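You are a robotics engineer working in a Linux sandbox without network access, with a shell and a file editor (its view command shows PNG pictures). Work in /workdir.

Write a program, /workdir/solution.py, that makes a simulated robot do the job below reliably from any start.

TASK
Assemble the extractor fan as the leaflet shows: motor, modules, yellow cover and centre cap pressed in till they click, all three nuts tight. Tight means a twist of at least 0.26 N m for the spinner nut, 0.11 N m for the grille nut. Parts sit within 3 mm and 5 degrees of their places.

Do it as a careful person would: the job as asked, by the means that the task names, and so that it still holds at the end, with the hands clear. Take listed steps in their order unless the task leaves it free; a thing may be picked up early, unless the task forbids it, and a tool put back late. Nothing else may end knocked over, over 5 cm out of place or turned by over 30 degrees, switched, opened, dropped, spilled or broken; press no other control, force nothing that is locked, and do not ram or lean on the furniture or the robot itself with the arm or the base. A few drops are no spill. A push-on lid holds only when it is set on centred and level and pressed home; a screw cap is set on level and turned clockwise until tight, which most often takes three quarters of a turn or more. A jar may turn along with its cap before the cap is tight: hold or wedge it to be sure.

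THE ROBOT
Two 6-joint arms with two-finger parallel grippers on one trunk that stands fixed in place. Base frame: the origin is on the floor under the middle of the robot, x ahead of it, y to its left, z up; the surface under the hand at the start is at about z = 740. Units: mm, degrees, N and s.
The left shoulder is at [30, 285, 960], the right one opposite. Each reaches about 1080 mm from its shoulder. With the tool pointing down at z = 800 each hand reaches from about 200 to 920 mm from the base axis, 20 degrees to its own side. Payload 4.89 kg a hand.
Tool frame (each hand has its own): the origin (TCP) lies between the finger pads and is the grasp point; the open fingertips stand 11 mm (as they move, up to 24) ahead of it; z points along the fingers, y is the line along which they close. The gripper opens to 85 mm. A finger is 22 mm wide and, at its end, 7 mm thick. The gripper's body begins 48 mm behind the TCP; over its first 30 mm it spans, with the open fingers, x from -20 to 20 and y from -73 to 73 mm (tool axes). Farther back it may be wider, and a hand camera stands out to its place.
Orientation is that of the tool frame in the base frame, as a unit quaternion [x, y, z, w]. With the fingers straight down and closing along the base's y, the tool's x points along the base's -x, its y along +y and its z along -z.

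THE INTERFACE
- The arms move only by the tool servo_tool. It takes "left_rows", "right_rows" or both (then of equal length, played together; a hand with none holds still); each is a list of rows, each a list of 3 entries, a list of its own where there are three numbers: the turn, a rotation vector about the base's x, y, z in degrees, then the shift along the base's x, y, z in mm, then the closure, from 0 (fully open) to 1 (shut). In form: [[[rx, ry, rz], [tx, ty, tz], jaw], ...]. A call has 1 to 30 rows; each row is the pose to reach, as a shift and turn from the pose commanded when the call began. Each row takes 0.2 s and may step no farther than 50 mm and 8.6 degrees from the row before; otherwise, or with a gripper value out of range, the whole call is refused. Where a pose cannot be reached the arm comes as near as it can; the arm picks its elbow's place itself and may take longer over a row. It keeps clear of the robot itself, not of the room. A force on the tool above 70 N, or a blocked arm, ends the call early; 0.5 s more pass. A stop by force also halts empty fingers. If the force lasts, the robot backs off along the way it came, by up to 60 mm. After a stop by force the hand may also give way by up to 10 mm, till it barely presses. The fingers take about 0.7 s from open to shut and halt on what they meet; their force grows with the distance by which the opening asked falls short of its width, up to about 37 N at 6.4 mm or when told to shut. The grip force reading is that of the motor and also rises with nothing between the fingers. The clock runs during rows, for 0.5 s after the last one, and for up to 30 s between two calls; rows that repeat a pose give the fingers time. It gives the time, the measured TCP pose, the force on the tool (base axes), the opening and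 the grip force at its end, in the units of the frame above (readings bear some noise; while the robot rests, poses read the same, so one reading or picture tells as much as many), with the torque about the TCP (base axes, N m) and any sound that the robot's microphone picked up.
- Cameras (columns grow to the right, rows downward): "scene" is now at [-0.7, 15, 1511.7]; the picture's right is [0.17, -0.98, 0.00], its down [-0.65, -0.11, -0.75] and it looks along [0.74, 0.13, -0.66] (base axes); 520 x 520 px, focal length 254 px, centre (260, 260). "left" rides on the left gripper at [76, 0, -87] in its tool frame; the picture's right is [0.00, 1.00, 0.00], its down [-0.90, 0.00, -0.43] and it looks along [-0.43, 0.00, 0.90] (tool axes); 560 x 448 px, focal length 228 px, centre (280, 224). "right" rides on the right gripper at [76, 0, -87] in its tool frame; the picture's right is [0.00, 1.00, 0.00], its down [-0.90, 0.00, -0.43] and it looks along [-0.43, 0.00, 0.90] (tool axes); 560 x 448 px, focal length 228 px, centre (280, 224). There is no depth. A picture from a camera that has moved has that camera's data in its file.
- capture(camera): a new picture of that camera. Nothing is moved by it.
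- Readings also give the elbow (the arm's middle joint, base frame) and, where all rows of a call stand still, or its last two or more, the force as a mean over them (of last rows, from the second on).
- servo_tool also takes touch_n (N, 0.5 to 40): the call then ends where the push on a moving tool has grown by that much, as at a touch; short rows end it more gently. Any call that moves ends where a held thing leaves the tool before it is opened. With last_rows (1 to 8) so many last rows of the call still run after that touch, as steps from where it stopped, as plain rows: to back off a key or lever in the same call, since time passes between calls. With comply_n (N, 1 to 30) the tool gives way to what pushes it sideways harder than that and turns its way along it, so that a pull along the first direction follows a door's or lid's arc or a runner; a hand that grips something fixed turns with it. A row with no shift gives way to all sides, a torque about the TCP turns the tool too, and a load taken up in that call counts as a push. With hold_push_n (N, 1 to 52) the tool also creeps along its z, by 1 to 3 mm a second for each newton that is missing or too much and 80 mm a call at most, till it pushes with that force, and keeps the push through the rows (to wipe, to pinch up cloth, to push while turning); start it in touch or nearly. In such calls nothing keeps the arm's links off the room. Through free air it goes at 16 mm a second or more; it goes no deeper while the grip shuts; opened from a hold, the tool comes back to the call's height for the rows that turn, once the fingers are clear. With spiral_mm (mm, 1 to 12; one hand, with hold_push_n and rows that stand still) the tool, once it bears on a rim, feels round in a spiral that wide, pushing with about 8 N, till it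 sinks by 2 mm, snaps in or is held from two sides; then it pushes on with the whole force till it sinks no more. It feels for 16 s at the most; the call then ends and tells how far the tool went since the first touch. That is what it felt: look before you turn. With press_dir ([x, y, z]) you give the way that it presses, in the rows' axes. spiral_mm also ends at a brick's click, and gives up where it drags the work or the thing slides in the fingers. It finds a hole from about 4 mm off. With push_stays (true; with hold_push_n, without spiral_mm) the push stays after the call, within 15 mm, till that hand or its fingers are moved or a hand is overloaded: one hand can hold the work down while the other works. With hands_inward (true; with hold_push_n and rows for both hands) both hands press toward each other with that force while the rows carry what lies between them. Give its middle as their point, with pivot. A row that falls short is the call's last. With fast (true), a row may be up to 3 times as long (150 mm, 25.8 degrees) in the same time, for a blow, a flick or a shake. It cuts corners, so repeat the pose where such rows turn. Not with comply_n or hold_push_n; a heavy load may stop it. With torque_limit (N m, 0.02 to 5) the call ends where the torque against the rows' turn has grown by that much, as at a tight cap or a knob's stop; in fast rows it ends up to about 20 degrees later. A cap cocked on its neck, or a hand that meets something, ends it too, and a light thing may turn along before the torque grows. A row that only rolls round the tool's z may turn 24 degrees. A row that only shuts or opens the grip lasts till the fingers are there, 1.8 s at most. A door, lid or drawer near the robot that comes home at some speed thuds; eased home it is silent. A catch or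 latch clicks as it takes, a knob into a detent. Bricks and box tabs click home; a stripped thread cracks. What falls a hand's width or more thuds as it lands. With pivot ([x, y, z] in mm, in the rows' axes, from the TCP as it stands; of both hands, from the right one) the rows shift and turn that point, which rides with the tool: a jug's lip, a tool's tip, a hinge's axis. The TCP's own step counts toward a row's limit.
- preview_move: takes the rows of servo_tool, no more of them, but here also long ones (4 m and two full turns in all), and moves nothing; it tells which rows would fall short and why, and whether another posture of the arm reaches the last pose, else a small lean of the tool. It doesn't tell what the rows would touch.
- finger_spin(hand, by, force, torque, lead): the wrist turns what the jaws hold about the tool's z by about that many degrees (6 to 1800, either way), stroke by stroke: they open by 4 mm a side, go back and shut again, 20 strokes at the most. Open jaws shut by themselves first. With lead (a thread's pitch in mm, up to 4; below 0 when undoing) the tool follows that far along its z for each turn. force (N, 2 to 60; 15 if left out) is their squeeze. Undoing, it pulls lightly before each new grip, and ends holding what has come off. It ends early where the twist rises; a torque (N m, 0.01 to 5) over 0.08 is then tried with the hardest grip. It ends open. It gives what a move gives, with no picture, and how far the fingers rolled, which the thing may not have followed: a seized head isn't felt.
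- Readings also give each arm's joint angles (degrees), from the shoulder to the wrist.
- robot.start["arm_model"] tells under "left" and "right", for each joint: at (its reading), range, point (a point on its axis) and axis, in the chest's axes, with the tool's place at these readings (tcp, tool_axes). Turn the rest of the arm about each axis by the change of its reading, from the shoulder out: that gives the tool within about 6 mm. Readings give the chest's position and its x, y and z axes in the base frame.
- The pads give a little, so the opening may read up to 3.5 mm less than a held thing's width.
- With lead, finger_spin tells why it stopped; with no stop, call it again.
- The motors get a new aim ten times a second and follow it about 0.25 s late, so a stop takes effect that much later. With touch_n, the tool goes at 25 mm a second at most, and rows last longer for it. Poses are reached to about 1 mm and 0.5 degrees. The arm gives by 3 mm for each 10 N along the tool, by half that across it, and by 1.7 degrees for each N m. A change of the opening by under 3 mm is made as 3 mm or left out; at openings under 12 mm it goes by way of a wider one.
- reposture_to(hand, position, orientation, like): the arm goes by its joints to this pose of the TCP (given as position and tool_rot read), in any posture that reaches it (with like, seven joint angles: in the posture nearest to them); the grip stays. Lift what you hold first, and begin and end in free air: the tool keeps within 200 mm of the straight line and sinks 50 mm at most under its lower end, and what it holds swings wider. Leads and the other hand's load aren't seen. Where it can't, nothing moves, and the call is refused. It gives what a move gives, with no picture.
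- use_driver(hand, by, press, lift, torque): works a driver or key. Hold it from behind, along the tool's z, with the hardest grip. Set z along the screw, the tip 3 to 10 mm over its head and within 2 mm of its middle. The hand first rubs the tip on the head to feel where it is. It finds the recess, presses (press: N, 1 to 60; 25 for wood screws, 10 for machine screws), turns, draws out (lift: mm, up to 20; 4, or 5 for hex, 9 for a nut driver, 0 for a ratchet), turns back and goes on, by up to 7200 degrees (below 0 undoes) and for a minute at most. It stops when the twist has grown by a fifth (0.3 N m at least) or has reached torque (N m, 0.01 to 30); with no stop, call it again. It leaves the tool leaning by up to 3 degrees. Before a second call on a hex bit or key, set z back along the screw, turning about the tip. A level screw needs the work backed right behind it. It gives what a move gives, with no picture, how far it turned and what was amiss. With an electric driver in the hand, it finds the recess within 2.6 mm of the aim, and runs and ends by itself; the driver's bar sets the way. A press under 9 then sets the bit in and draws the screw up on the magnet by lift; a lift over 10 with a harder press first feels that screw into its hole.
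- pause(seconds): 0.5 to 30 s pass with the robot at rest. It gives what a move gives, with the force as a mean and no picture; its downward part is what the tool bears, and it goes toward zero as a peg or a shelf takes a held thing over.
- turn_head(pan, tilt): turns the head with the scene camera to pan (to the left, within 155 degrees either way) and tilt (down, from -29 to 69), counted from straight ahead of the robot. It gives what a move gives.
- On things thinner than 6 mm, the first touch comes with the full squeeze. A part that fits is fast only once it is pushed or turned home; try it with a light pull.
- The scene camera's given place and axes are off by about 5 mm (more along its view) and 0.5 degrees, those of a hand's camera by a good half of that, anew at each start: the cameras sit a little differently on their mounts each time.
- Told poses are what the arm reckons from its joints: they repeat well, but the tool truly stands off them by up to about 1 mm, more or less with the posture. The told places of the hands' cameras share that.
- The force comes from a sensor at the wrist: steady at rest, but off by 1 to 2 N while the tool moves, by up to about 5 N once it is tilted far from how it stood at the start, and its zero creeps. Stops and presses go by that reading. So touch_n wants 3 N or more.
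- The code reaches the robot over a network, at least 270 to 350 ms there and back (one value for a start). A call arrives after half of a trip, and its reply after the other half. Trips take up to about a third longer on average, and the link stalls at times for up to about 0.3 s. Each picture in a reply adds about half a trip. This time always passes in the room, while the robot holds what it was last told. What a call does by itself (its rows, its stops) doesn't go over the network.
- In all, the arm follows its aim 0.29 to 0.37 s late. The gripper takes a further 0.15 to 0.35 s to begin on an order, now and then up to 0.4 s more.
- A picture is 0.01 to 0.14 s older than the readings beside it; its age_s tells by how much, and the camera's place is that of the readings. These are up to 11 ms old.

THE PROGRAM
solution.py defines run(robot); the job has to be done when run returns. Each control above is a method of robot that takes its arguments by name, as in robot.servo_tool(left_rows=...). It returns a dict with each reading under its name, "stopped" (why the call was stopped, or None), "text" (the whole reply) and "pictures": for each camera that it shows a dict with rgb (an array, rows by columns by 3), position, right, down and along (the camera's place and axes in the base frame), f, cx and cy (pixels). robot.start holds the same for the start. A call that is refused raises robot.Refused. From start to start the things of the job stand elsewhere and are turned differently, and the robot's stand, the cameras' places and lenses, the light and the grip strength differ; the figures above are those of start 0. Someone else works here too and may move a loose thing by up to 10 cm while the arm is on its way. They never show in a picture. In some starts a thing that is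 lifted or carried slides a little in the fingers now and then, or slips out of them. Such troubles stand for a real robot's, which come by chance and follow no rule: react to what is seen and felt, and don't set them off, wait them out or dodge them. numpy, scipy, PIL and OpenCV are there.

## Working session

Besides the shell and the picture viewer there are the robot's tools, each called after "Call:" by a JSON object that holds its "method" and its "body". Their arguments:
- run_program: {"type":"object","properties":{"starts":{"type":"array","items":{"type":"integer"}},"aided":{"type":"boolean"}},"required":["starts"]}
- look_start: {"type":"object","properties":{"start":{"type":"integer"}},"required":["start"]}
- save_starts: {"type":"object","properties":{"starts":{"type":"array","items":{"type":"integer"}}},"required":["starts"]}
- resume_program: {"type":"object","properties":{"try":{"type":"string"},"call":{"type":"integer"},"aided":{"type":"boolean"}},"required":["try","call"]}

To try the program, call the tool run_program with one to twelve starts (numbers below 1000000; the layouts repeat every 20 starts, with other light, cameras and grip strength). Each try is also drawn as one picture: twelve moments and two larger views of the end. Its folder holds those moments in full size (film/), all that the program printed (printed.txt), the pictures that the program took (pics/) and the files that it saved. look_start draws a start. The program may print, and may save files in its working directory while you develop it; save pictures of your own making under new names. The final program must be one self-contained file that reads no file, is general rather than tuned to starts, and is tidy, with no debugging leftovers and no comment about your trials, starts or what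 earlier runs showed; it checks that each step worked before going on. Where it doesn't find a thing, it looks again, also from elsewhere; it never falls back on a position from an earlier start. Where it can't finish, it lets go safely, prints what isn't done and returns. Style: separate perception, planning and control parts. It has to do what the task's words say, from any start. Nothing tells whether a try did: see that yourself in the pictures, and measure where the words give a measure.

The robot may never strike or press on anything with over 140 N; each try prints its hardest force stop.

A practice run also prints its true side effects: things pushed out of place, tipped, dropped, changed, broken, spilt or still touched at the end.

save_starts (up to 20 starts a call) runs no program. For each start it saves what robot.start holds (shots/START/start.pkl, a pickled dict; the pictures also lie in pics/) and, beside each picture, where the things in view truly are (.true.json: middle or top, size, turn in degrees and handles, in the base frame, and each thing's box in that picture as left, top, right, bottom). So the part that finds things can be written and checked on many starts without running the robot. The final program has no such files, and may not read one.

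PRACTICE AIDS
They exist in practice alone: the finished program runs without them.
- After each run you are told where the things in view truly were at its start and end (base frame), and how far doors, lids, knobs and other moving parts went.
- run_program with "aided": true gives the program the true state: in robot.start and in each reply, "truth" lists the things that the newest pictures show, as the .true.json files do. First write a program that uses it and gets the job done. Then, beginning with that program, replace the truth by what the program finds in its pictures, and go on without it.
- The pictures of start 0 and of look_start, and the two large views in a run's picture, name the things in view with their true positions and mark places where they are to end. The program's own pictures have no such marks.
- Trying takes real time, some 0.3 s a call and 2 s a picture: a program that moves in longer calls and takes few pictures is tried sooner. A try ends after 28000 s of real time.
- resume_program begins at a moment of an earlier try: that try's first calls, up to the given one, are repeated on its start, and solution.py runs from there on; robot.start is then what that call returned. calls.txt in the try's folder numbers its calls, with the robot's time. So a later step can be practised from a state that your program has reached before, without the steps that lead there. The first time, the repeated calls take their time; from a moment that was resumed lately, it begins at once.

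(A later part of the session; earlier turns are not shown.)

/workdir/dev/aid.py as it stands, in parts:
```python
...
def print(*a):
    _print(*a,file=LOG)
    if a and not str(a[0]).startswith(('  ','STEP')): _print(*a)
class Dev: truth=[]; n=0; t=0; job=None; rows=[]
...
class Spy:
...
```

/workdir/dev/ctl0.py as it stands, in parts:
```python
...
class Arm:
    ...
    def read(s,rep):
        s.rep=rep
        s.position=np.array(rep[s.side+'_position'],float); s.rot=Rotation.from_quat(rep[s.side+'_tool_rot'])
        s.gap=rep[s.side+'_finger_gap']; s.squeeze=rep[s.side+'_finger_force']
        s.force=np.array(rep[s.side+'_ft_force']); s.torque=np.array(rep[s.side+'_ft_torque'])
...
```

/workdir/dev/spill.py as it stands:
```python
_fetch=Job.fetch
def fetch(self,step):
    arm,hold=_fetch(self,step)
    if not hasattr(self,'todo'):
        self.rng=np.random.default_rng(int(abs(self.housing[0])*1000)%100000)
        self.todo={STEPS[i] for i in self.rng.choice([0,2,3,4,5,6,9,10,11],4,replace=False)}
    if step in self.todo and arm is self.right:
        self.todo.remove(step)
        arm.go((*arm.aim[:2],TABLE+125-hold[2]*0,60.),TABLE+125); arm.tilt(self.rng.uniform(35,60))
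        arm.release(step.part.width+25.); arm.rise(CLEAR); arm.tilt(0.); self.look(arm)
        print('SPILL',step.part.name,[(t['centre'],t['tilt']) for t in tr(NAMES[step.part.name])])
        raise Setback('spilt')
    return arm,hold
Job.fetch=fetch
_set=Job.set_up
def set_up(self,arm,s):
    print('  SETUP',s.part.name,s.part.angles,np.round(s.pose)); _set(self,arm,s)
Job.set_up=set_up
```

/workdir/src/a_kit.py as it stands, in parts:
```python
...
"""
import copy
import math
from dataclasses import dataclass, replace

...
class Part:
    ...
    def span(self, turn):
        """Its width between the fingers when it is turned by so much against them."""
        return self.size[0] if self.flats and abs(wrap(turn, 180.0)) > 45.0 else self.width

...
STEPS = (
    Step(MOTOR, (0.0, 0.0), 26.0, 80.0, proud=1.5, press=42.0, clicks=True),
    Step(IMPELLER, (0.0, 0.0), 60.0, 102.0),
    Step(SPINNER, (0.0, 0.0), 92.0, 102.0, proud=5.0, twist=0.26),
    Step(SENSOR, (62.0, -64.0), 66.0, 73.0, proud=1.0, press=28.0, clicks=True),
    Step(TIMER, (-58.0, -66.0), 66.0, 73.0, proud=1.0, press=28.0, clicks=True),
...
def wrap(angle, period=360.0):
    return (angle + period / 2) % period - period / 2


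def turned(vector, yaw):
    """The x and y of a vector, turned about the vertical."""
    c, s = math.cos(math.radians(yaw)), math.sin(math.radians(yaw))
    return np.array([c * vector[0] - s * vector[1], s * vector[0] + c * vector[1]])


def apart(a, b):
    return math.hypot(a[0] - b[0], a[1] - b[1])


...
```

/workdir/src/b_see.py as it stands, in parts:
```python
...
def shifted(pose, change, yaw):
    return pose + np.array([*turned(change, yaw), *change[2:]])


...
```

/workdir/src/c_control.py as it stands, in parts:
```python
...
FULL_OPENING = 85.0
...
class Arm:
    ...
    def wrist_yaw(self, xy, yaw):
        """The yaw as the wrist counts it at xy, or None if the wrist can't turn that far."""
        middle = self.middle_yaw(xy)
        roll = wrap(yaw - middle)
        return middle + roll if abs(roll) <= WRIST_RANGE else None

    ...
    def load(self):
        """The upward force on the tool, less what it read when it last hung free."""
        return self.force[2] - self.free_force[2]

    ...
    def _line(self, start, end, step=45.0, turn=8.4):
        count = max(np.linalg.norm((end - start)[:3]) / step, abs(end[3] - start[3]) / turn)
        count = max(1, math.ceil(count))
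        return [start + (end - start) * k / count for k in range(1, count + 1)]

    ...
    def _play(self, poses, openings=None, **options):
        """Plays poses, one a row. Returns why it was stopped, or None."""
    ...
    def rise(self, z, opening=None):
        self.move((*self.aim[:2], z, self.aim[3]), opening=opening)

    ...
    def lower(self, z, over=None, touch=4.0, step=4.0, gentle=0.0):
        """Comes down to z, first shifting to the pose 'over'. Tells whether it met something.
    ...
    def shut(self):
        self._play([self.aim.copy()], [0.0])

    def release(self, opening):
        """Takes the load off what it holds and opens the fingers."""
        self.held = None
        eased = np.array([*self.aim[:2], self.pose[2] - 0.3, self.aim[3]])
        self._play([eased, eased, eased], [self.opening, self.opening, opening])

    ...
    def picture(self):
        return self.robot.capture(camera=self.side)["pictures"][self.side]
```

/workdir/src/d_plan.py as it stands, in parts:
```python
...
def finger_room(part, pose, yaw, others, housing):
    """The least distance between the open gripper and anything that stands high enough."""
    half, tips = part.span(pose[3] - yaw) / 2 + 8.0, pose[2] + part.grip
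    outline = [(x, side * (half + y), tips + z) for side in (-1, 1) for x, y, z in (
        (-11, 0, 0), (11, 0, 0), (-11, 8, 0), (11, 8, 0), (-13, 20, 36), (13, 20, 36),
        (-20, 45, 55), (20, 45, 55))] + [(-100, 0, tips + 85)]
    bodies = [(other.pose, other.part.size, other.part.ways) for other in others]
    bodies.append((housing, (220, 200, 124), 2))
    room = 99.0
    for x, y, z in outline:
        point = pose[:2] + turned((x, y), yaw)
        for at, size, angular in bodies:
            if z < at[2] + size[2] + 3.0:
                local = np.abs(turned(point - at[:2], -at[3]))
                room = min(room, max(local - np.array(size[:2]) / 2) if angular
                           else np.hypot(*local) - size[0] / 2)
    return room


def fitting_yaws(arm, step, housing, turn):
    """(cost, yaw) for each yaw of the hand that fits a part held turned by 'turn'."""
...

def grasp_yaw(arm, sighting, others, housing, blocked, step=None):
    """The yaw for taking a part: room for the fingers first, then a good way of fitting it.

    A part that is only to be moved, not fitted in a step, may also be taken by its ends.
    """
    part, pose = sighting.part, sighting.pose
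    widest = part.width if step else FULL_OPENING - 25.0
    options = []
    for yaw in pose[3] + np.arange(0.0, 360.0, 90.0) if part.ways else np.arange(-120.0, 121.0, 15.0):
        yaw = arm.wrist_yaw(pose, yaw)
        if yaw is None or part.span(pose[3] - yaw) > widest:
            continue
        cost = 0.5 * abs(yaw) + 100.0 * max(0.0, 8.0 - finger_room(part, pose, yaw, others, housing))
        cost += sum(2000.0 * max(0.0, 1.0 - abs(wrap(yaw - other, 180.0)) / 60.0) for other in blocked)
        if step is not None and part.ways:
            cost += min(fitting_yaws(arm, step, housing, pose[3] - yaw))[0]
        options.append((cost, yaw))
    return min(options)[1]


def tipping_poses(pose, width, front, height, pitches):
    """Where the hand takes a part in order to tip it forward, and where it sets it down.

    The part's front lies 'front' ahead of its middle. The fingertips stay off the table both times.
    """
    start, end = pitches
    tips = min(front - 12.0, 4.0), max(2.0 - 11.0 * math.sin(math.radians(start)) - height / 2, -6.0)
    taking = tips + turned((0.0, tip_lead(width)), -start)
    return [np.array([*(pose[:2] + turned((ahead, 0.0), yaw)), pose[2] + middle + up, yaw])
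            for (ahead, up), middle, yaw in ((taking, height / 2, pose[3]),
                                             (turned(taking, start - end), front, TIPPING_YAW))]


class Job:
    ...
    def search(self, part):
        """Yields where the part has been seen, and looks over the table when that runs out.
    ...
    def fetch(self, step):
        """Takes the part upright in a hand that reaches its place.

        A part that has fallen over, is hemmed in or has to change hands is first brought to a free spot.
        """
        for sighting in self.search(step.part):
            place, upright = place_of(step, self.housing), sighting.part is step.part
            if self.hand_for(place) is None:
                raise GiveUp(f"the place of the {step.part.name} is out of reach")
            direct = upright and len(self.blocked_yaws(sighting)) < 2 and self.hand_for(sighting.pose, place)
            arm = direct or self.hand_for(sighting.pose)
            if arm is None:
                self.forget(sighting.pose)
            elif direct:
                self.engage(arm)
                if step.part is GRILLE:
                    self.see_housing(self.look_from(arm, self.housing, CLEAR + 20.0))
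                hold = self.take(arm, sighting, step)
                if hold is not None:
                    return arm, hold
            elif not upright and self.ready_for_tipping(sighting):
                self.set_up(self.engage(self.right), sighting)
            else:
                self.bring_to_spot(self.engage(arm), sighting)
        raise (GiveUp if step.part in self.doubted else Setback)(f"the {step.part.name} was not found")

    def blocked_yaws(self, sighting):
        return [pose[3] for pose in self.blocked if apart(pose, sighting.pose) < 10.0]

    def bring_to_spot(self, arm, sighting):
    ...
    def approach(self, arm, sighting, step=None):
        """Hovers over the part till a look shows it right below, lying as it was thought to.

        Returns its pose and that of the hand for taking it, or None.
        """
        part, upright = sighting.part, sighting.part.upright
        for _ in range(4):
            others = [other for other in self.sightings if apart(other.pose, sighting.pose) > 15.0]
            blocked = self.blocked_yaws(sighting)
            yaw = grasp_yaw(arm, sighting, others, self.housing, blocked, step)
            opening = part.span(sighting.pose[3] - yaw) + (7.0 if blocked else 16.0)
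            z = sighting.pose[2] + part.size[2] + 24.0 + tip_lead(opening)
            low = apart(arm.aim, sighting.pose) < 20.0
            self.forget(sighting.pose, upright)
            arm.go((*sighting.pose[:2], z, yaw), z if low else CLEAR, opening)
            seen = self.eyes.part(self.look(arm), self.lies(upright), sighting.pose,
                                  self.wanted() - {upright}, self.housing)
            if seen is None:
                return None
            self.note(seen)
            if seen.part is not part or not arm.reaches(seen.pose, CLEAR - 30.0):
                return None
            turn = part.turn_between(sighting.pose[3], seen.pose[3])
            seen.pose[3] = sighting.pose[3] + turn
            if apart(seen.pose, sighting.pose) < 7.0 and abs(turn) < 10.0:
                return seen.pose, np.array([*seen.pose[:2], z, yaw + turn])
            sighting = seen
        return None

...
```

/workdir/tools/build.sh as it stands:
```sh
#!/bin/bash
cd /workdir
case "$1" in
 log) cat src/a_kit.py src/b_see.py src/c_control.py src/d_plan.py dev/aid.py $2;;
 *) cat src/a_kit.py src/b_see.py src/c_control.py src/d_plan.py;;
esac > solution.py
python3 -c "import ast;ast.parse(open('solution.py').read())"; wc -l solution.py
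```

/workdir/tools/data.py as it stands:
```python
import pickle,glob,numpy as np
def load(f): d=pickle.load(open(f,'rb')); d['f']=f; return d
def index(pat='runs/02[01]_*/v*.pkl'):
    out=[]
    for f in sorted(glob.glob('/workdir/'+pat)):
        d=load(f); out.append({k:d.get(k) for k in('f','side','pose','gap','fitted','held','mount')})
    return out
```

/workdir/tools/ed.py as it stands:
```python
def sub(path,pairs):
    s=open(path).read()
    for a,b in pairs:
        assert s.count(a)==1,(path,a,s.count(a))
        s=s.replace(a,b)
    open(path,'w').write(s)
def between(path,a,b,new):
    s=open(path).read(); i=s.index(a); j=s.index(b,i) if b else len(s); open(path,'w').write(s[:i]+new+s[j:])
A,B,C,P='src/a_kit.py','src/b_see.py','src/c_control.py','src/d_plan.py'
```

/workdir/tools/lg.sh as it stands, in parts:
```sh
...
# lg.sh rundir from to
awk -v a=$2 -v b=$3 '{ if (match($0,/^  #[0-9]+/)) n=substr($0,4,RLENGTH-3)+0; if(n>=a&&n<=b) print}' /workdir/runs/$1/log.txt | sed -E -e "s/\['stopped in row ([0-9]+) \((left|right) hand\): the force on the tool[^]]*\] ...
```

View /workdir/tmp/a.png

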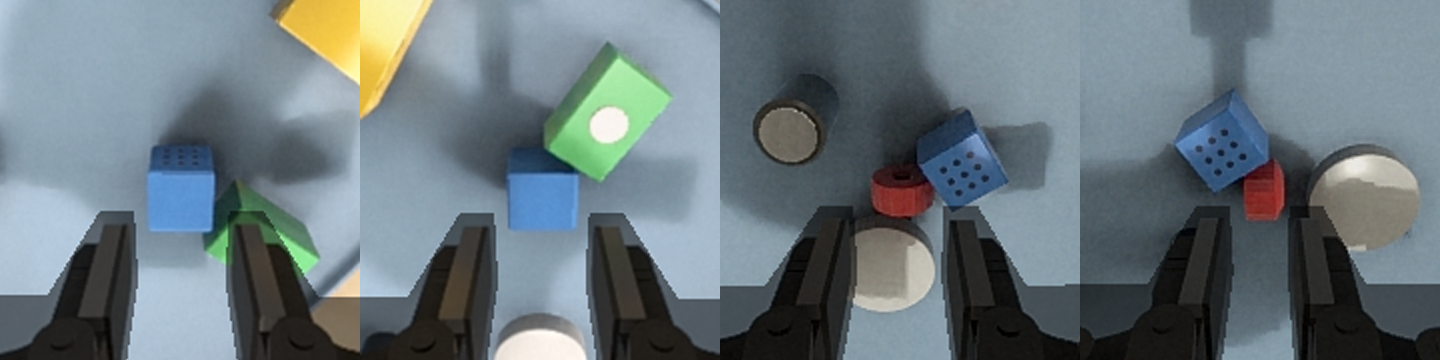

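```bash
cd /workdir && cat > tmp/t42.py <<'EOF'
import re,glob,collections,numpy as np
G=collections.defaultdict(list)
for f in sorted(glob.glob('runs/0[12]*/log.txt')):
    step=''; L=open(f).read().split('\n')
    for i,l in enumerate(L):
        if l.startswith('STEP'): step=l[5:].split(' t=')[0]
        if 'snap' in l or 'click' in l:
            push=[x for x in L[i:i+8] if 'hold_push_n' in x]
            z=lambda x: float(re.search(r'p=\[[^]]*, ([\d.]+)\]',x).group(1))
            T=re.search(r'\| [^[]*\[(\d+), (-?\d+), (\d+)',push[0]) if push else None
            G[step,'in push' if 'hold_push_n' in l else 'before'].append((z(push[0]) if push else 0,int(T.group(3)) if T else 0,f.split('/')[1],re.search(r'\[.(heard[^]]*)\]',l).group(1)[:40] if re.search(r'\[.(heard[^]]*)\]',l) else l[-90:]))
for k in sorted(G):
    print(k,len(G[k]),np.percentile([x[0] for x in G[k]],[0,10,50,90,100]).round(1),collections.Counter(x[1] for x in G[k]),collections.Counter(x[3] for x in G[k]).most_common(3))
    if k[1]=='before': print('    ',[x[:3] for x in G[k]][:12])
EOF
./py tmp/t42.py
```

```text
('centre cap', 'before') 3 [901.2 901.2 901.2 901.4 901.4] Counter({865: 3}) [("heard: snap'", 3)]
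     [(901.2, 865, '021_start29'), (901.4, 865, '022_start25'), (901.2, 865, '029_start51')]
('centre cap', 'in push') 35 [899.3 899.8 900.2 900.5 900.9] Counter({864: 35}) [("heard: snap'", 35)]
('humidity sensor', 'in push') 48 [852.9 853.4 853.6 854.1 854.2] Counter({806: 48}) [("heard: snap'", 48)]
('motor', 'in push') 50 [823.4 823.9 824.2 824.6 825.1] Counter({766: 50}) [("heard: snap'", 50)]
('terminal cover', 'in push') 44 [845.5 845.7 846.3 846.7 847.2] Counter({806: 44}) [("heard: snap'", 44)]
('timer', 'before') 2 [853.6 853.6 853.7 853.8 853.8] Counter({806: 2}) [("heard: snap', 'stopped in row 10 (right ", 1), ("heard: snap', 'stopped in row 3 (right h", 1)]
     [(853.8, 806, '021_start26'), (853.6, 806, '027_start42')]
('timer', 'in push') 46 [852.7 853.4 853.7 854.1 854.2] Counter({806: 46}) [("heard: snap'", 46)]
```

```bash
cd /workdir && cat > dev/pull.py <<'EOF'
def run(robot):
    job=Dev.job=Job(Spy(robot)); job.fitted=list(STEPS[:-1]); a=job.left
    a.opening=0.
    a.picture()
    a.lower(898.,touch=3.,step=2.); a.push(50.,rows=10); a.rise(925.); a.rise(925.,56.)
    a.lower(890.5,touch=5.); a.shut(); print('gap',a.gap)
    a._play(a._line(a.aim,a.aim+(0,0,6,0),step=1.),touch_n=8.); print('pull',a.force,a.pose)
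    a.release(56.); a.rise(930.); a.picture(); print([t for t in Dev.truth if 'cap' in t['name']])
EOF
tools/build.sh log dev/pull.py; head -3 runs/029_start51/calls.txt; tail -4 runs/029_start51/calls.txt | cut -c1-200
```

```text
1567 solution.py
1 2.3 s servo_tool
2 4.9 s servo_tool
3 5.3 s capture
457 1268.2 s servo_tool
458 1270.4 s servo_tool
459 1271.7 s servo_tool
460 1275.1 s servo_tool
```

Call:
{"method": "resume_program", "body": {"try": "029_start51", "call": 459, "aided": true}}

```text
start 51: the program ran to its end; ended at 1294 s after 11 calls; force stops 0; side effects: none; picture: runs/030_start51/film.png
truly, at the start (base frame, mm): fan housing middle [774.0, 136.0, 802.0], turned 94.0 degrees; fan impeller middle [872.0, -146.0, 760.0], turned -89.0 degrees; motor capacitor middle [753.0, -280.0, 760.0], turned -89.0 degrees; insect screen middle [710.0, 439.0, 753.0], turned -90.0 degrees; front grille middle [875.0, 440.0, 778.0], turned -90.0 degrees; fan motor middle [889.0, -302.0, 782.0], turned -89.0 degrees; spinner nut middle [814.0, -313.0, 750.0], turned -89.0 degrees; timer module middle [760.0, -130.0, 756.0], turned -89.0 degrees; humidity sensor middle [749.0, -195.0, 756.0], turned -89.0 degrees; terminal cover middle [685.0, -146.0, 752.0], turned -89.0 degrees; grille nut middle [687.0, -236.0, 750.0], turned -89.0 degrees; grille nut middle [689.0, -311.0, 750.0], turned -89.0 degrees; centre cap middle [812.0, -238.0, 750.0], turned -89.0 degrees; module tray middle [792.0, -219.0, 745.0], turned -89.0 degrees
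truly, at the end (base frame, mm): fan housing middle [775.0, 136.0, 802.0], turned 94.0 degrees; fan impeller middle [776.0, 137.0, 816.0], turned -113.0 degrees; insect screen middle [776.0, 136.0, 835.0], turned -95.0 degrees; front grille middle [776.0, 136.0, 836.0], turned 94.0 degrees; fan motor middle [775.0, 136.0, 804.0], turned -110.0 degrees; timer module middle [845.0, 83.0, 818.0], turned 93.0 degrees; grille nut middle [771.0, 209.0, 857.0], turned -21.0 degrees; grille nut middle [780.0, 63.0, 857.0], turned 159.0 degrees; centre cap middle [776.0, 136.0, 872.0], turned -100.0 degrees; fan leaflet middle [1102.0, 117.0, 873.0], turned -90.0 degrees; green parts tray middle [815.0, 440.0, 745.0], turned -90.0 degrees; module tray middle [792.0, -219.0, 745.0], turned -89.0 degrees
gap 42.0
pull [-1.3  0.4  0. ] [774.8        135.4        890.3        -11.13594847]
[{'name': 'motor capacitor', 'centre': [707.0, 194.0, 822.0], 'size': [22.0, 22.0, 32.0], 'yaw': 22.0, 'tilt': 0, 'foot_top_z': [806.0, 838.0]}, {'name': 'centre cap', 'centre': [776.0, 136.0, 872.0], 'size': [42.0, 42.0, 12.0], 'yaw': -100.0, 'tilt': 0, 'foot_top_z': [865.0, 878.0]}]
```

```bash
cd /workdir && cat runs/030_start51/log.txt | sed -E -e "s/, /,/g" -e "s/  +/ /g" -e "s/'//g" -e "s/ t=[0-9.]+//" -e 's/sing\[.*//' | cut -c1-250; for r in 021_start29 022_start25 029_start36; do echo $r;  awk '/^STEP centre cap/{p=1} p' runs/$r/log.txt | grep "touch_n\|snap\|hold_push" | tail -7 | sed -E -e "s/, /,/g" -e "s/  +/ /g" -e "s/'//g" -e "s/ t=[0-9.]+//" -e 's/sing\[.*//' -e 's/stopped.*got/T/' | cut -c1-170; done
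```

```text
 #2 l n=15 p=[774.9,135.2,901.7] y=-11 F=[-0.5,-0.5,1.3] Tz=0.02 g=0.0/20 {touch_n: 3.0} [stopped in row 15 (left hand): the force on the tool changed..far along as the tool got] | cap[776,136,865,-100,0] 
 #3 l n=10 p=[774.8,135.1,901.2] y=-11 F=[-10.7,3.1,49.6] Tz=0.03 g=0.0/20 {hold_push_n: 50.0} | cap[776,136,865,-100,0] 
 #4 l n=2 p=[775.0,135.1,919.5] y=-11 F=[0.6,-0.3,0.2] Tz=0.01 g=0.0/23 | cap[776,136,865,-100,0] 
 #5 l n=1 p=[775.1,135.0,926.4] y=-11 F=[0.7,0.2,-0.1] Tz=-0.02 g=56.0/0 | cap[776,136,865,-100,0] 
 #6 l n=9 p=[774.8,135.1,890.0] y=-11 F=[0.0,-0.4,-0.3] Tz=0.02 g=56.0/0 {touch_n: 5.0} | cap[776,136,865,-100,0] 
 #7 l n=1 p=[774.9,135.3,890.3] y=-11 F=[0.2,0.3,0.0] Tz=0.01 g=42.0/30 | cap[776,136,865,-100,0] 
gap 42.0
 #8 l n=6 p=[774.8,135.4,890.3] y=-11 F=[-1.3,0.4,0.0] Tz=0.0 g=42.0/30 {touch_n: 8.0} [stopped in row 6 (left hand): the force on the tool changed ..far along as the tool got] | cap[776,136,865,-100,0] 
pull [-1.3 0.4 0. ] [774.8 135.4 890.3 -11.13594847]
 #9 l n=3 p=[774.8,135.4,890.3] y=-11 F=[0.2,0.0,0.0] Tz=0.0 g=56.4/0 | cap[776,136,865,-100,0] 
 #10 l n=1 p=[774.8,135.5,929.3] y=-11 F=[0.0,-0.3,-0.5] Tz=0.0 g=56.4/0 | cap[776,136,865,-100,0] 
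[{name: motor capacitor,centre: [707.0,194.0,822.0],size: [22.0,22.0,32.0],yaw: 22.0,tilt: 0,foot_top_z: [806.0,838.0]},{name: centre cap,centre: [776.0,136.0,872.0],size: [42.0,42.0,12.0],yaw: -100.0,tilt: 0,foot_top_z: [865.0,878.0]}]
021_start29
 #240 r n=8 p=[611.0,-239.6,768.2] y=1 F=[1.4,1.4,0.1] Tz=0.0 g=58.4/0 {touch_n: 5.0} | cap[611,-239,744,-84,0] 
 #244 r n=10 p=[561.1,128.2,889.4] y=39 F=[1.6,1.6,1.4] Tz=0.0 g=41.6/31 {touch_n: 4.0} [T] | cap[561,128,865,-46,0] 
 #245 r n=3 p=[561.0,128.2,889.4] y=39 F=[0.6,1.4,0.4] Tz=-0.01 g=51.6/0 [heard: snap] | cap[561,128,865,-46,0] 
 #248 r n=7 p=[560.7,127.9,901.4] y=39 F=[1.5,0.9,0.5] Tz=-0.02 g=0.0/21 {touch_n: 3.0} [T] | cap[561,128,865,-46,0] 
 #249 r n=6 p=[560.7,127.9,901.2] y=39 F=[-3.8,-3.6,28.2] Tz=-0.01 g=0.0/21 {hold_push_n: 28.0} | cap[561,128,865,-46,0] 
022_start25
 #249 r n=8 p=[773.5,-280.9,768.2] y=0 F=[-0.3,0.2,-0.4] Tz=0.03 g=58.5/0 {touch_n: 5.0} | cap[773,-281,744,-90,0] 
 #254 r n=10 p=[710.9,104.2,887.7] y=24 F=[-0.3,-0.1,0.8] Tz=0.02 g=41.7/40 {touch_n: 4.0} [T] | cap[711,104,865,-66,0] 
 #255 r n=3 p=[710.9,104.2,887.7] y=24 F=[-0.2,0.0,-0.2] Tz=0.02 g=51.7/0 [heard: snap] | cap[711,104,865,-66,0] 
 #258 r n=6 p=[711.1,104.4,901.7] y=24 F=[-0.6,0.1,0.7] Tz=0.01 g=0.0/30 {touch_n: 3.0} [T] | cap[711,104,865,-66,0] 
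 #259 r n=6 p=[711.0,104.3,901.4] y=24 F=[-4.5,-3.2,28.5] Tz=0.02 g=0.0/30 {hold_push_n: 28.0} | cap[711,104,865,-66,0] 
029_start36
 #312 r n=8 p=[816.6,-325.0,769.0] y=0 F=[-0.4,1.3,-0.1] Tz=0.03 g=58.3/0 {touch_n: 5.0} | cap[816,-325,744,-93,0] 
 #320 r n=10 p=[816.7,-324.9,768.9] y=0 F=[-0.4,0.6,0.6] Tz=0.02 g=41.6/41 {touch_n: 4.0} [T] | cap[817,-325,744,-93,0] 
 #325 r n=8 p=[816.0,-325.0,768.6] y=0 F=[-1.0,0.9,0.0] Tz=0.03 g=58.3/0 {touch_n: 5.0} | cap[817,-325,744,-93,0] 
 #330 r n=13 p=[775.9,-7.8,890.1] y=20 F=[-0.5,1.2,1.1] Tz=0.02 g=41.6/42 {touch_n: 4.0} [T] | cap[776,-8,865,-73,0] 
 #334 r n=7 p=[776.0,-7.8,901.0] y=20 F=[-0.7,1.3,0.1] Tz=0.02 g=0.0/31 {touch_n: 3.0} [T] | cap[776,-8,865,-73,0] 
 #335 r n=6 p=[776.0,-7.7,899.6] y=20 F=[-5.4,-1.3,28.6] Tz=0.02 g=0.0/32 {hold_push_n: 28.0} [heard: snap] | cap[776,-8,864,-73,0] 
```

```bash
cd /workdir && cat > tmp/e.py <<'EOF'
exec(open('tools/ed.py').read())
between(P,'def grasp_yaw','def tipping_poses','''def best_grasp(arm, sighting, others, housing, blocked, step=None):
    """The yaw for taking a part, and how far off its middle: room first, then a good way of fitting it.

    Only a part that is to be moved, not fitted in a step, is taken by its ends or off its middle.
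    """
    part, pose = sighting.part, sighting.pose
    yaws = pose[3] + np.arange(0.0, 360.0, 90.0) if part.ways else np.arange(-120.0, 121.0, 15.0)
    widest = part.width if step else FULL_OPENING - 25.0
    farthest = 0.0 if step else 13.0 if part.flats else 7.0
    options = []
    for yaw, off in itertools.product(yaws, {-farthest, 0.0, farthest}):
        yaw = arm.wrist_yaw(pose, yaw)
        if yaw is None or part.span(pose[3] - yaw) > widest:
            continue
        at = shifted(pose, (off, 0.0, 0.0, 0.0), yaw)
        cost = 0.5 * abs(yaw) + 20.0 * abs(off)
        cost += 100.0 * max(0.0, 8.0 - finger_room(part, at, yaw, others, housing))
        cost += sum(2000.0 * max(0.0, 1.0 - abs(wrap(yaw - other[3], 180.0)) / 60.0 - apart(at, other) / 15.0)
                    for other in blocked)
        if step and part.ways:
            cost += min(fitting_yaws(arm, step, housing, pose[3] - yaw))[0]
        options.append((cost, yaw, off))
    return min(options)[1:]


''')
sub(A,[('import copy\n','import copy\nimport itertools\n')])
sub(P,[('''        (-11, 0, 0), (11, 0, 0), (-11, 8, 0), (11, 8, 0), (-13, 20, 36), (13, 20, 36),
        (-20, 45, 55), (20, 45, 55))]''','''        (-11, 0, 0), (0, 0, 0), (11, 0, 0), (-11, 8, 0), (0, 8, 0), (11, 8, 0),
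        (-13, 20, 36), (13, 20, 36), (-20, 45, 55), (20, 45, 55))]'''),
('''    def blocked_yaws(self, sighting):
        return [pose[3] for pose in self.blocked if apart(pose, sighting.pose) < 10.0]
''','''    def blocked_at(self, sighting):
        return [pose for pose in self.blocked if apart(pose, sighting.pose) < 20.0]
'''),
('len(self.blocked_yaws(sighting))','len(self.blocked_at(sighting))'),
('''            blocked = self.blocked_yaws(sighting)
            yaw = grasp_yaw(''','''            blocked = self.blocked_at(sighting)
            yaw, off = best_grasp('''),
('''                return seen.pose, np.array([*seen.pose[:2], z, yaw + turn])
''','''                return seen.pose, np.array([*(seen.pose[:2] + turned((off, 0.0), yaw)), z, yaw + turn])
'''),
])
EOF
./py tmp/e.py; tools/build.sh log dev/spill.py
```

```text
1583 solution.py
```

Call:
{"method": "run_program", "body": {"starts": [47,24,25,26,31,32,37,38], "aided": true}}

```text
start 47: the program ran to its end; ended at 1180 s after 431 calls; force stops 0; side effects: none; picture: runs/031_start47/film.png
truly, at the start (base frame, mm): fan housing middle [643.0, -47.0, 802.0], turned 14.0 degrees; fan impeller middle [729.0, -290.0, 760.0], turned -92.0 degrees; motor capacitor middle [602.0, -417.0, 760.0], turned -92.0 degrees; insect screen middle [560.0, 270.0, 753.0], turned -90.0 degrees; front grille middle [725.0, 270.0, 778.0], turned -90.0 degrees; fan motor middle [736.0, -447.0, 782.0], turned -92.0 degrees; spinner nut middle [661.0, -454.0, 750.0], turned -92.0 degrees; timer module middle [618.0, -268.0, 756.0], turned -92.0 degrees; humidity sensor middle [598.0, -316.0, 756.0], turned 36.0 degrees; terminal cover middle [542.0, -280.0, 752.0], turned -92.0 degrees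; grille nut middle [539.0, -370.0, 750.0], turned -92.0 degrees; grille nut middle [536.0, -445.0, 750.0], turned -92.0 degrees; centre cap middle [664.0, -379.0, 750.0], turned -92.0 degrees; module tray middle [645.0, -359.0, 745.0], turned -92.0 degrees; green parts tray middle [665.0, 270.0, 745.0], turned -90.0 degrees
truly, at the end (base frame, mm): fan housing middle [644.0, -48.0, 802.0], turned 13.0 degrees; fan impeller middle [643.0, -46.0, 816.0], turned -92.0 degrees; motor capacitor middle [690.0, 28.0, 822.0], turned -126.0 degrees; insect screen middle [644.0, -48.0, 835.0], turned -119.0 degrees; front grille middle [644.0, -48.0, 836.0], turned 13.0 degrees; spinner nut middle [644.0, -48.0, 839.0], turned -80.0 degrees; terminal cover middle [584.0, 11.0, 815.0], turned 13.0 degrees; grille nut middle [572.0, -64.0, 857.0], turned -24.0 degrees; grille nut middle [715.0, -32.0, 857.0], turned -104.0 degrees; centre cap middle [644.0, -48.0, 870.0], turned -65.0 degrees; module tray middle [645.0, -359.0, 745.0], turned -92.0 degrees; green parts tray middle [665.0, 270.0, 745.0], turned -90.0 degrees
SPILL motor [([569.0, -481.0, 764.0], 90)]
Trying the motor again: spilt.
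SPILL spinner nut [([620.0, -514.0, 746.0], 180)]
Trying the spinner nut again: spilt.
Trying the spinner nut again: the fingers came down on something.
Trying the spinner nut again: the fingers came down on something.
Trying the spinner nut again: the fingers came down on something.
Trying the spinner nut again: the fingers came down on something.
Trying the spinner nut again: the fingers came down on something.
SPILL capacitor [([594.0, -430.0, 755.0], 90)]
Trying the capacitor again: spilt.
SPILL grille nut [([564.0, -535.0, 746.0], 180), ([536.0, -445.0, 750.0], 0)]
Trying the grille nut again: spilt.
The fan is assembled.
END t 1179.6 cpu 135

start 24: the program ran to its end; ended at 1293 s after 498 calls; force stops 3, the hardest at 70 N; side effects: xf nut0 on the floor; picture: runs/031_start24/film.png
truly, at the start (base frame, mm): fan housing middle [622.0, 154.0, 802.0], turned 168.0 degrees; fan impeller middle [775.0, -119.0, 760.0], turned -96.0 degrees; motor capacitor middle [640.0, -236.0, 760.0], turned -96.0 degrees; insect screen middle [607.0, 429.0, 753.0], turned -90.0 degrees; front grille middle [772.0, 428.0, 778.0], turned -90.0 degrees; fan motor middle [772.0, -276.0, 782.0], turned -96.0 degrees; spinner nut middle [696.0, -278.0, 750.0], turned -96.0 degrees; timer module middle [666.0, -88.0, 756.0], turned -96.0 degrees; humidity sensor middle [650.0, -181.0, 756.0], turned -140.0 degrees; terminal cover middle [590.0, -95.0, 752.0], turned -96.0 degrees; grille nut middle [580.0, -185.0, 750.0], turned -96.0 degrees; grille nut middle [572.0, -259.0, 750.0], turned -96.0 degrees; centre cap middle [704.0, -203.0, 750.0], turned -96.0 degrees; green parts tray middle [712.0, 429.0, 745.0], turned -90.0 degrees; module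 tray middle [686.0, -181.0, 745.0], turned -96.0 degrees
truly, at the end (base frame, mm): fan housing middle [622.0, 160.0, 802.0], turned 165.0 degrees; insect screen middle [622.0, 160.0, 835.0], turned -98.0 degrees; front grille middle [622.0, 160.0, 836.0], turned 166.0 degrees; grille nut middle [551.0, 179.0, 857.0], turned 35.0 degrees; centre cap middle [704.0, -203.0, 750.0], turned -96.0 degrees; green parts tray middle [712.0, 429.0, 745.0], turned -90.0 degrees; powder drawer middle [410.0, 536.0, 627.0], turned -90.0 degrees; blue parts tray middle [450.0, 260.0, 607.0], turned -90.0 degrees; module tray middle [686.0, -181.0, 745.0], turned -96.0 degrees
SPILL motor [([771.0, -404.0, 760.0], 90)]
Trying the motor again: spilt.
SPILL spinner nut [([635.0, -274.0, 750.0], 0)]
Trying the spinner nut again: spilt.
SPILL grille nut [([572.0, -259.0, 750.0], 0)]
Trying the grille nut again: spilt.
Trying the grille nut again: the fingers did not close on its middle.
Trying the grille nut again: the left hand met something.
Trying the grille nut again: the left hand did not get where it was sent.
Trying the grille nut again: the right hand did not get where it was sent.
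Trying the grille nut again: the left hand did not get where it was sent.
Trying the grille nut again: the left hand met something.
Trying the grille nut again: the left hand met something.
Trying the grille nut again: the left hand did not get where it was sent.
Stopped: the grille nut could not be fitted. Not done: grille nut, centre cap.
END t 1292.5 cpu 213

start 25: the program ran to its end; ended at 1236 s after 474 calls; force stops 0; side effects: none; picture: runs/031_start25/film.png
truly, at the start (base frame, mm): fan housing middle [711.0, 104.0, 802.0], turned -90.0 degrees; fan impeller middle [835.0, -189.0, 760.0], turned -90.0 degrees; motor capacitor middle [713.0, -321.0, 760.0], turned -90.0 degrees; insect screen middle [660.0, 370.0, 753.0], turned -90.0 degrees; front grille middle [825.0, 370.0, 778.0], turned -90.0 degrees; fan motor middle [848.0, -346.0, 782.0], turned -90.0 degrees; spinner nut middle [773.0, -356.0, 750.0], turned -90.0 degrees; timer module middle [723.0, -171.0, 756.0], turned -90.0 degrees; humidity sensor middle [705.0, -227.0, 756.0], turned -72.0 degrees; terminal cover middle [648.0, -186.0, 752.0], turned -90.0 degrees; grille nut middle [648.0, -276.0, 750.0], turned -90.0 degrees; grille nut middle [648.0, -351.0, 750.0], turned -90.0 degrees; centre cap middle [773.0, -281.0, 750.0], turned -90.0 degrees; module tray middle [753.0, -261.0, 745.0], turned -90.0 degrees
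truly, at the end (base frame, mm): fan housing middle [711.0, 119.0, 802.0], turned -94.0 degrees; fan impeller middle [711.0, 120.0, 816.0], turned -77.0 degrees; insect screen middle [711.0, 118.0, 835.0], turned -104.0 degrees; front grille middle [711.0, 118.0, 836.0], turned -94.0 degrees; fan motor middle [711.0, 119.0, 804.0], turned 49.0 degrees; terminal cover middle [784.0, 158.0, 815.0], turned -94.0 degrees; grille nut middle [706.0, 46.0, 857.0], turned 149.0 degrees; grille nut middle [716.0, 191.0, 857.0], turned 59.0 degrees; centre cap middle [711.0, 118.0, 870.0], turned -142.0 degrees; module tray middle [634.0, -179.0, 745.0], turned -72.0 degrees; green parts tray middle [765.0, 370.0, 745.0], turned -90.0 degrees
SPILL motor [([874.0, -497.0, 760.0], 90)]
Trying the motor again: spilt.
Trying the motor again: the fingers came down on something.
SPILL capacitor [([727.0, -293.0, 760.0], 180)]
Trying the capacitor again: spilt.
SPILL grille nut [([558.0, -467.0, 746.0], 180)]
Trying the grille nut again: spilt.
SPILL centre cap [([707.0, -423.0, 746.0], 180)]
Trying the centre cap again: spilt.
The fan is assembled.
END t 1236.3 cpu 132

start 26: the program ran to its end; ended at 1189 s after 422 calls; force stops 0; side effects: none; picture: runs/031_start26/film.png
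truly, at the start (base frame, mm): fan housing middle [647.0, 77.0, 802.0], turned 146.0 degrees; fan impeller middle [779.0, -182.0, 760.0], turned -93.0 degrees; motor capacitor middle [650.0, -306.0, 760.0], turned -93.0 degrees; insect screen middle [615.0, 429.0, 753.0], turned -100.0 degrees; front grille middle [777.0, 400.0, 778.0], turned -100.0 degrees; fan motor middle [783.0, -338.0, 782.0], turned -93.0 degrees; spinner nut middle [708.0, -344.0, 750.0], turned -93.0 degrees; timer module middle [668.0, -156.0, 756.0], turned -93.0 degrees; humidity sensor middle [653.0, -221.0, 756.0], turned -93.0 degrees; terminal cover middle [593.0, -167.0, 752.0], turned -93.0 degrees; grille nut middle [587.0, -257.0, 750.0], turned -93.0 degrees; grille nut middle [583.0, -332.0, 750.0], turned -93.0 degrees; centre cap middle [712.0, -269.0, 750.0], turned -93.0 degrees; module tray middle [693.0, -248.0, 745.0], turned -93.0 degrees
truly, at the end (base frame, mm): fan housing middle [648.0, 76.0, 802.0], turned 142.0 degrees; fan impeller middle [647.0, 78.0, 816.0], turned -81.0 degrees; insect screen middle [648.0, 76.0, 835.0], turned -119.0 degrees; front grille middle [648.0, 76.0, 836.0], turned 141.0 degrees; fan motor middle [648.0, 76.0, 804.0], turned -86.0 degrees; terminal cover middle [639.0, -6.0, 815.0], turned 142.0 degrees; grille nut middle [590.0, 122.0, 857.0], turned 23.0 degrees; grille nut middle [705.0, 31.0, 857.0], turned -157.0 degrees; centre cap middle [648.0, 76.0, 870.0], turned -94.0 degrees; green parts tray middle [718.0, 410.0, 745.0], turned -100.0 degrees; module tray middle [693.0, -248.0, 745.0], turned -93.0 degrees
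SPILL humidity sensor [([617.0, -189.0, 756.0], 180)]
Trying the humidity sensor again: spilt.
SPILL timer [([640.0, -269.0, 755.0], 90)]
Trying the timer again: spilt.
SPILL capacitor [([688.0, -189.0, 755.0], 90)]
Trying the capacitor again: spilt.
SPILL centre cap [([680.0, -329.0, 750.0], 180)]
Trying the centre cap again: spilt.
The fan is assembled.
END t 1189.0 cpu 130

start 31: the program ran to its end; ended at 924 s after 342 calls; force stops 0; side effects: none; picture: runs/031_start31/film.png
truly, at the start (base frame, mm): fan housing middle [774.0, 136.0, 802.0], turned 94.0 degrees; fan impeller middle [872.0, -146.0, 760.0], turned -89.0 degrees; motor capacitor middle [753.0, -280.0, 760.0], turned -89.0 degrees; insect screen middle [710.0, 439.0, 753.0], turned -90.0 degrees; front grille middle [875.0, 440.0, 778.0], turned -90.0 degrees; fan motor middle [889.0, -302.0, 782.0], turned -89.0 degrees; spinner nut middle [814.0, -313.0, 750.0], turned -89.0 degrees; timer module middle [760.0, -130.0, 756.0], turned -89.0 degrees; humidity sensor middle [749.0, -195.0, 756.0], turned -89.0 degrees; terminal cover middle [685.0, -146.0, 752.0], turned -89.0 degrees; grille nut middle [687.0, -236.0, 750.0], turned -89.0 degrees; grille nut middle [689.0, -311.0, 750.0], turned -89.0 degrees; centre cap middle [812.0, -238.0, 750.0], turned -89.0 degrees; green parts tray middle [815.0, 440.0, 745.0], turned -90.0 degrees; module tray middle [792.0, -219.0, 745.0], turned -89.0 degrees
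truly, at the end (base frame, mm): fan housing middle [774.0, 136.0, 802.0], turned 94.0 degrees; fan impeller middle [775.0, 137.0, 816.0], turned -109.0 degrees; insect screen middle [775.0, 136.0, 835.0], turned -99.0 degrees; front grille middle [775.0, 136.0, 836.0], turned 95.0 degrees; fan motor middle [774.0, 136.0, 804.0], turned -104.0 degrees; grille nut middle [769.0, 209.0, 857.0], turned -20.0 degrees; grille nut middle [780.0, 63.0, 857.0], turned -148.0 degrees; centre cap middle [775.0, 136.0, 870.0], turned -94.0 degrees
SPILL grille nut [([768.0, 209.0, 857.0], 0), ([608.0, -461.0, 746.0], 0)]
Trying the grille nut again: spilt.
The fan is assembled.
END t 924.4 cpu 92

start 32: the program ran to its end; ended at 1142 s after 427 calls; force stops 0; side effects: none; picture: runs/031_start32/film.png
truly, at the start (base frame, mm): fan housing middle [541.0, 37.0, 802.0], turned -52.0 degrees; fan impeller middle [664.0, -229.0, 760.0], turned -94.0 degrees; motor capacitor middle [534.0, -352.0, 760.0], turned -94.0 degrees; insect screen middle [508.0, 344.0, 753.0], turned -89.0 degrees; front grille middle [673.0, 347.0, 778.0], turned -89.0 degrees; fan motor middle [667.0, -386.0, 782.0], turned -94.0 degrees; spinner nut middle [592.0, -391.0, 750.0], turned -94.0 degrees; timer module middle [554.0, -203.0, 756.0], turned -94.0 degrees; humidity sensor middle [568.0, -255.0, 756.0], turned 33.0 degrees; terminal cover middle [478.0, -213.0, 752.0], turned -94.0 degrees; grille nut middle [472.0, -303.0, 750.0], turned -94.0 degrees; grille nut middle [467.0, -378.0, 750.0], turned -94.0 degrees; centre cap middle [597.0, -316.0, 750.0], turned -94.0 degrees; module tray middle [578.0, -295.0, 745.0], turned -94.0 degrees; fan leaflet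 middle [876.0, -21.0, 873.0], turned -91.0 degrees; green parts tray middle [613.0, 346.0, 745.0], turned -89.0 degrees
truly, at the end (base frame, mm): fan housing middle [542.0, 37.0, 802.0], turned -57.0 degrees; fan impeller middle [541.0, 38.0, 816.0], turned -73.0 degrees; insect screen middle [542.0, 37.0, 835.0], turned -112.0 degrees; front grille middle [542.0, 37.0, 836.0], turned -57.0 degrees; timer module middle [455.0, 49.0, 818.0], turned -57.0 degrees; terminal cover middle [576.0, 113.0, 815.0], turned -57.0 degrees; grille nut middle [502.0, 98.0, 857.0], turned 122.0 degrees; grille nut middle [582.0, -24.0, 857.0], turned -172.0 degrees; centre cap middle [542.0, 37.0, 870.0], turned -61.0 degrees; module tray middle [578.0, -295.0, 745.0], turned -94.0 degrees; green parts tray middle [613.0, 346.0, 745.0], turned -89.0 degrees
SPILL spinner nut [([593.0, -380.0, 750.0], 180)]
Trying the spinner nut again: spilt.
SPILL humidity sensor [([614.0, -188.0, 756.0], 0)]
Trying the humidity sensor again: spilt.
SPILL capacitor [([595.0, -210.0, 755.0], 90)]
Trying the capacitor again: spilt.
SPILL grille nut [([445.0, -373.0, 750.0], 180), ([468.0, -378.0, 750.0], 0)]
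Trying the grille nut again: spilt.
The fan is assembled.
END t 1141.9 cpu 118

start 37: the program ran to its end; ended at 1172 s after 446 calls; force stops 0; side effects: none; picture: runs/031_start37/film.png
truly, at the start (base frame, mm): fan housing middle [578.0, 83.0, 802.0], turned 42.0 degrees; fan impeller middle [662.0, -154.0, 760.0], turned -87.0 degrees; motor capacitor middle [548.0, -293.0, 760.0], turned -87.0 degrees; insect screen middle [510.0, 370.0, 753.0], turned -90.0 degrees; front grille middle [675.0, 370.0, 778.0], turned -90.0 degrees; fan motor middle [685.0, -310.0, 782.0], turned -87.0 degrees; spinner nut middle [610.0, -324.0, 750.0], turned -87.0 degrees; timer module middle [549.0, -142.0, 756.0], turned -87.0 degrees; humidity sensor middle [552.0, -196.0, 756.0], turned 80.0 degrees; terminal cover middle [475.0, -162.0, 752.0], turned -87.0 degrees; grille nut middle [481.0, -252.0, 750.0], turned -87.0 degrees; grille nut middle [485.0, -327.0, 750.0], turned -87.0 degrees; centre cap middle [603.0, -265.0, 750.0], turned -20.0 degrees; module tray middle [585.0, -230.0, 745.0], turned -87.0 degrees; green parts tray middle [615.0, 370.0, 745.0], turned -90.0 degrees; yellow t-shirt middle [883.0, -356.0, 776.0], its own corners (two of the hem, then the upper outer ends) [[804.0, -360.0, 745.0], [876.0, -352.0, 745.0], [932.0, -454.0, 745.0], [828.0, -279.0, 745.0]], the middle of its top edge [967.0, -379.0, 749.0], 21% lying open
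truly, at the end (base frame, mm): fan housing middle [577.0, 83.0, 802.0], turned 42.0 degrees; fan impeller middle [577.0, 84.0, 816.0], turned -72.0 degrees; insect screen middle [577.0, 83.0, 835.0], turned -117.0 degrees; front grille middle [577.0, 82.0, 836.0], turned 42.0 degrees; timer module middle [579.0, -5.0, 818.0], turned -138.0 degrees; grille nut middle [631.0, 132.0, 857.0], turned -70.0 degrees; grille nut middle [523.0, 34.0, 857.0], turned 125.0 degrees; centre cap middle [577.0, 82.0, 870.0], turned -175.0 degrees; green parts tray middle [615.0, 370.0, 745.0], turned -90.0 degrees; module tray middle [580.0, -232.0, 745.0], turned -86.0 degrees
SPILL spinner nut [([602.0, -340.0, 750.0], 0)]
Trying the spinner nut again: spilt.
SPILL humidity sensor [([553.0, -196.0, 756.0], 180)]
Trying the humidity sensor again: spilt.
SPILL capacitor [([546.0, -109.0, 755.0], 90)]
Trying the capacitor again: spilt.
SPILL centre cap [([553.0, -408.0, 746.0], 180)]
Trying the centre cap again: spilt.
Trying the centre cap again: the fingers came down on something.
The fan is assembled.
END t 1171.6 cpu 122

start 38: the program ran to its end; ended at 1123 s after 399 calls; force stops 0; side effects: none; picture: runs/031_start38/film.png
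truly, at the start (base frame, mm): fan housing middle [675.0, 55.0, 802.0], turned 75.0 degrees; fan impeller middle [774.0, -190.0, 760.0], turned -87.0 degrees; motor capacitor middle [659.0, -328.0, 760.0], turned -87.0 degrees; insect screen middle [655.0, 425.0, 753.0], turned -98.0 degrees; front grille middle [818.0, 401.0, 778.0], turned -98.0 degrees; fan motor middle [795.0, -346.0, 782.0], turned -87.0 degrees; spinner nut middle [720.0, -360.0, 750.0], turned -87.0 degrees; timer module middle [661.0, -177.0, 756.0], turned -87.0 degrees; humidity sensor middle [672.0, -229.0, 756.0], turned 77.0 degrees; terminal cover middle [587.0, -196.0, 752.0], turned -87.0 degrees; grille nut middle [591.0, -286.0, 750.0], turned -87.0 degrees; grille nut middle [595.0, -361.0, 750.0], turned -87.0 degrees; centre cap middle [716.0, -285.0, 750.0], turned -87.0 degrees; module tray middle [695.0, -266.0, 745.0], turned -87.0 degrees
truly, at the end (base frame, mm): fan housing middle [675.0, 54.0, 802.0], turned 73.0 degrees; fan impeller middle [675.0, 55.0, 816.0], turned -75.0 degrees; insect screen middle [675.0, 54.0, 835.0], turned -121.0 degrees; front grille middle [675.0, 53.0, 836.0], turned 73.0 degrees; fan motor middle [675.0, 54.0, 804.0], turned -76.0 degrees; grille nut middle [697.0, 123.0, 857.0], turned -44.0 degrees; grille nut middle [653.0, -16.0, 857.0], turned 141.0 degrees; centre cap middle [675.0, 53.0, 870.0], turned -62.0 degrees; module tray middle [695.0, -266.0, 745.0], turned -87.0 degrees; green parts tray middle [759.0, 409.0, 745.0], turned -98.0 degrees
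SPILL timer [([641.0, -210.0, 756.0], 0)]
Trying the timer again: spilt.
SPILL capacitor [([663.0, -330.0, 755.0], 90)]
Trying the capacitor again: spilt.
SPILL terminal cover [([645.0, -317.0, 752.0], 180)]
Trying the terminal cover again: spilt.
SPILL centre cap [([661.0, -367.0, 750.0], 180)]
Trying the centre cap again: spilt.
The fan is assembled.
END t 1122.6 cpu 146
```

```bash
cd /workdir && awk '/^SPILL centre cap/{p=1} p' runs/031_start25/log.txt | grep -v "look right\|EYES survey" | head -14 | sed -E -e "s/, /,/g" -e "s/  +/ /g" -e "s/'//g" -e "s/ t=[0-9.]+//" -e 's/stopped.*got/T/' | cut -c1-200; cat > tmp/t41.py <<'EOF'
exec(open('/workdir/tools/pv.py').read())
last=None
for f in sorted(glob.glob('runs/031_start25/v*.pkl')):
    d=pickle.load(open(f,'rb')); T=[(t['centre'][:2],t['yaw']) for t in d['truth'] if t['name']=='module tray']
    if T and T!=last: print(f,T); last=T
EOF
./py tmp/t41.py
```

```text
SPILL centre cap [([707.0,-423.0,746.0],180)]
Trying the centre cap again: spilt.
 #405 r n=12 p=[860.5,-355.6,800.6] y=0 F=[-0.4,-0.3,0.1] Tz=0.01 g=57.6/0 | cap[707,-423,740,-23,180] sing[711,106,740,-95,0]
 EYES part 0.2s None
 #407 r n=7 p=[756.1,-224.4,974.6] y=0 F=[0.1,-0.1,-1.2] Tz=0.02 g=85.2/0 | cap[707,-423,740,-23,180] sing[711,106,740,-95,0]
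 #409 r n=9 p=[706.8,-422.8,800.1] y=0 F=[-0.2,-0.3,-0.3] Tz=0.01 g=58.5/0 | cap[707,-423,740,-23,180] sing[711,106,740,-95,0]
 EYES part 0.8s ((0,180),180,[707.0,-422.6,740.0,-3.6],err,[0.0,0.4,0.0,0.0],0.74)
 #411 r n=9 p=[706.4,-422.7,764.5] y=0 F=[-0.6,-0.1,0.0] Tz=0.02 g=58.5/0 {touch_n: 5.0} | cap[707,-423,740,-23,180] sing[711,106,740,-95,0]
 #412 r n=1 p=[706.5,-422.3,766.0] y=0 F=[-1.3,-0.3,2.7] Tz=0.26 g=44.0/40 | cap[706,-424,740,-23,180] sing[711,106,740,-95,0]
 #413 r n=18 p=[460.5,-0.1,800.8] y=91 F=[-0.1,0.2,-0.3] Tz=0.01 g=11.2/40 | cap[461,1,762,89,94] sing[711,119,740,-94,0]
 #414 r n=10 p=[461.1,-0.3,772.0] y=91 F=[0.0,-0.2,0.5] Tz=0.02 g=11.2/40 {touch_n: 4.0} [T] | cap[462,1,733,89,94] sing[711,119,740,-94,0]
 #415 r n=3 p=[461.0,-0.4,772.0] y=91 F=[-0.2,-0.4,-0.1] Tz=0.02 g=24.8/0 | cap[458,2,732,84,106] sing[711,119,740,-94,0]
 #416 r n=4 p=[460.7,-0.7,920.7] y=91 F=[-0.1,0.1,-1.3] Tz=0.01 g=24.8/0 | cap[433,2,740,64,180] sing[711,119,740,-94,0]
 SETUP centre cap (0,180) [461. 0. 740. 90.]
runs/031_start25/v003.pkl [([753.0, -261.0], -90.0)]
runs/031_start25/v024.pkl [([753.0, -260.0], -90.0)]
runs/031_start25/v418.pkl [([634.0, -179.0], -72.0)]
```

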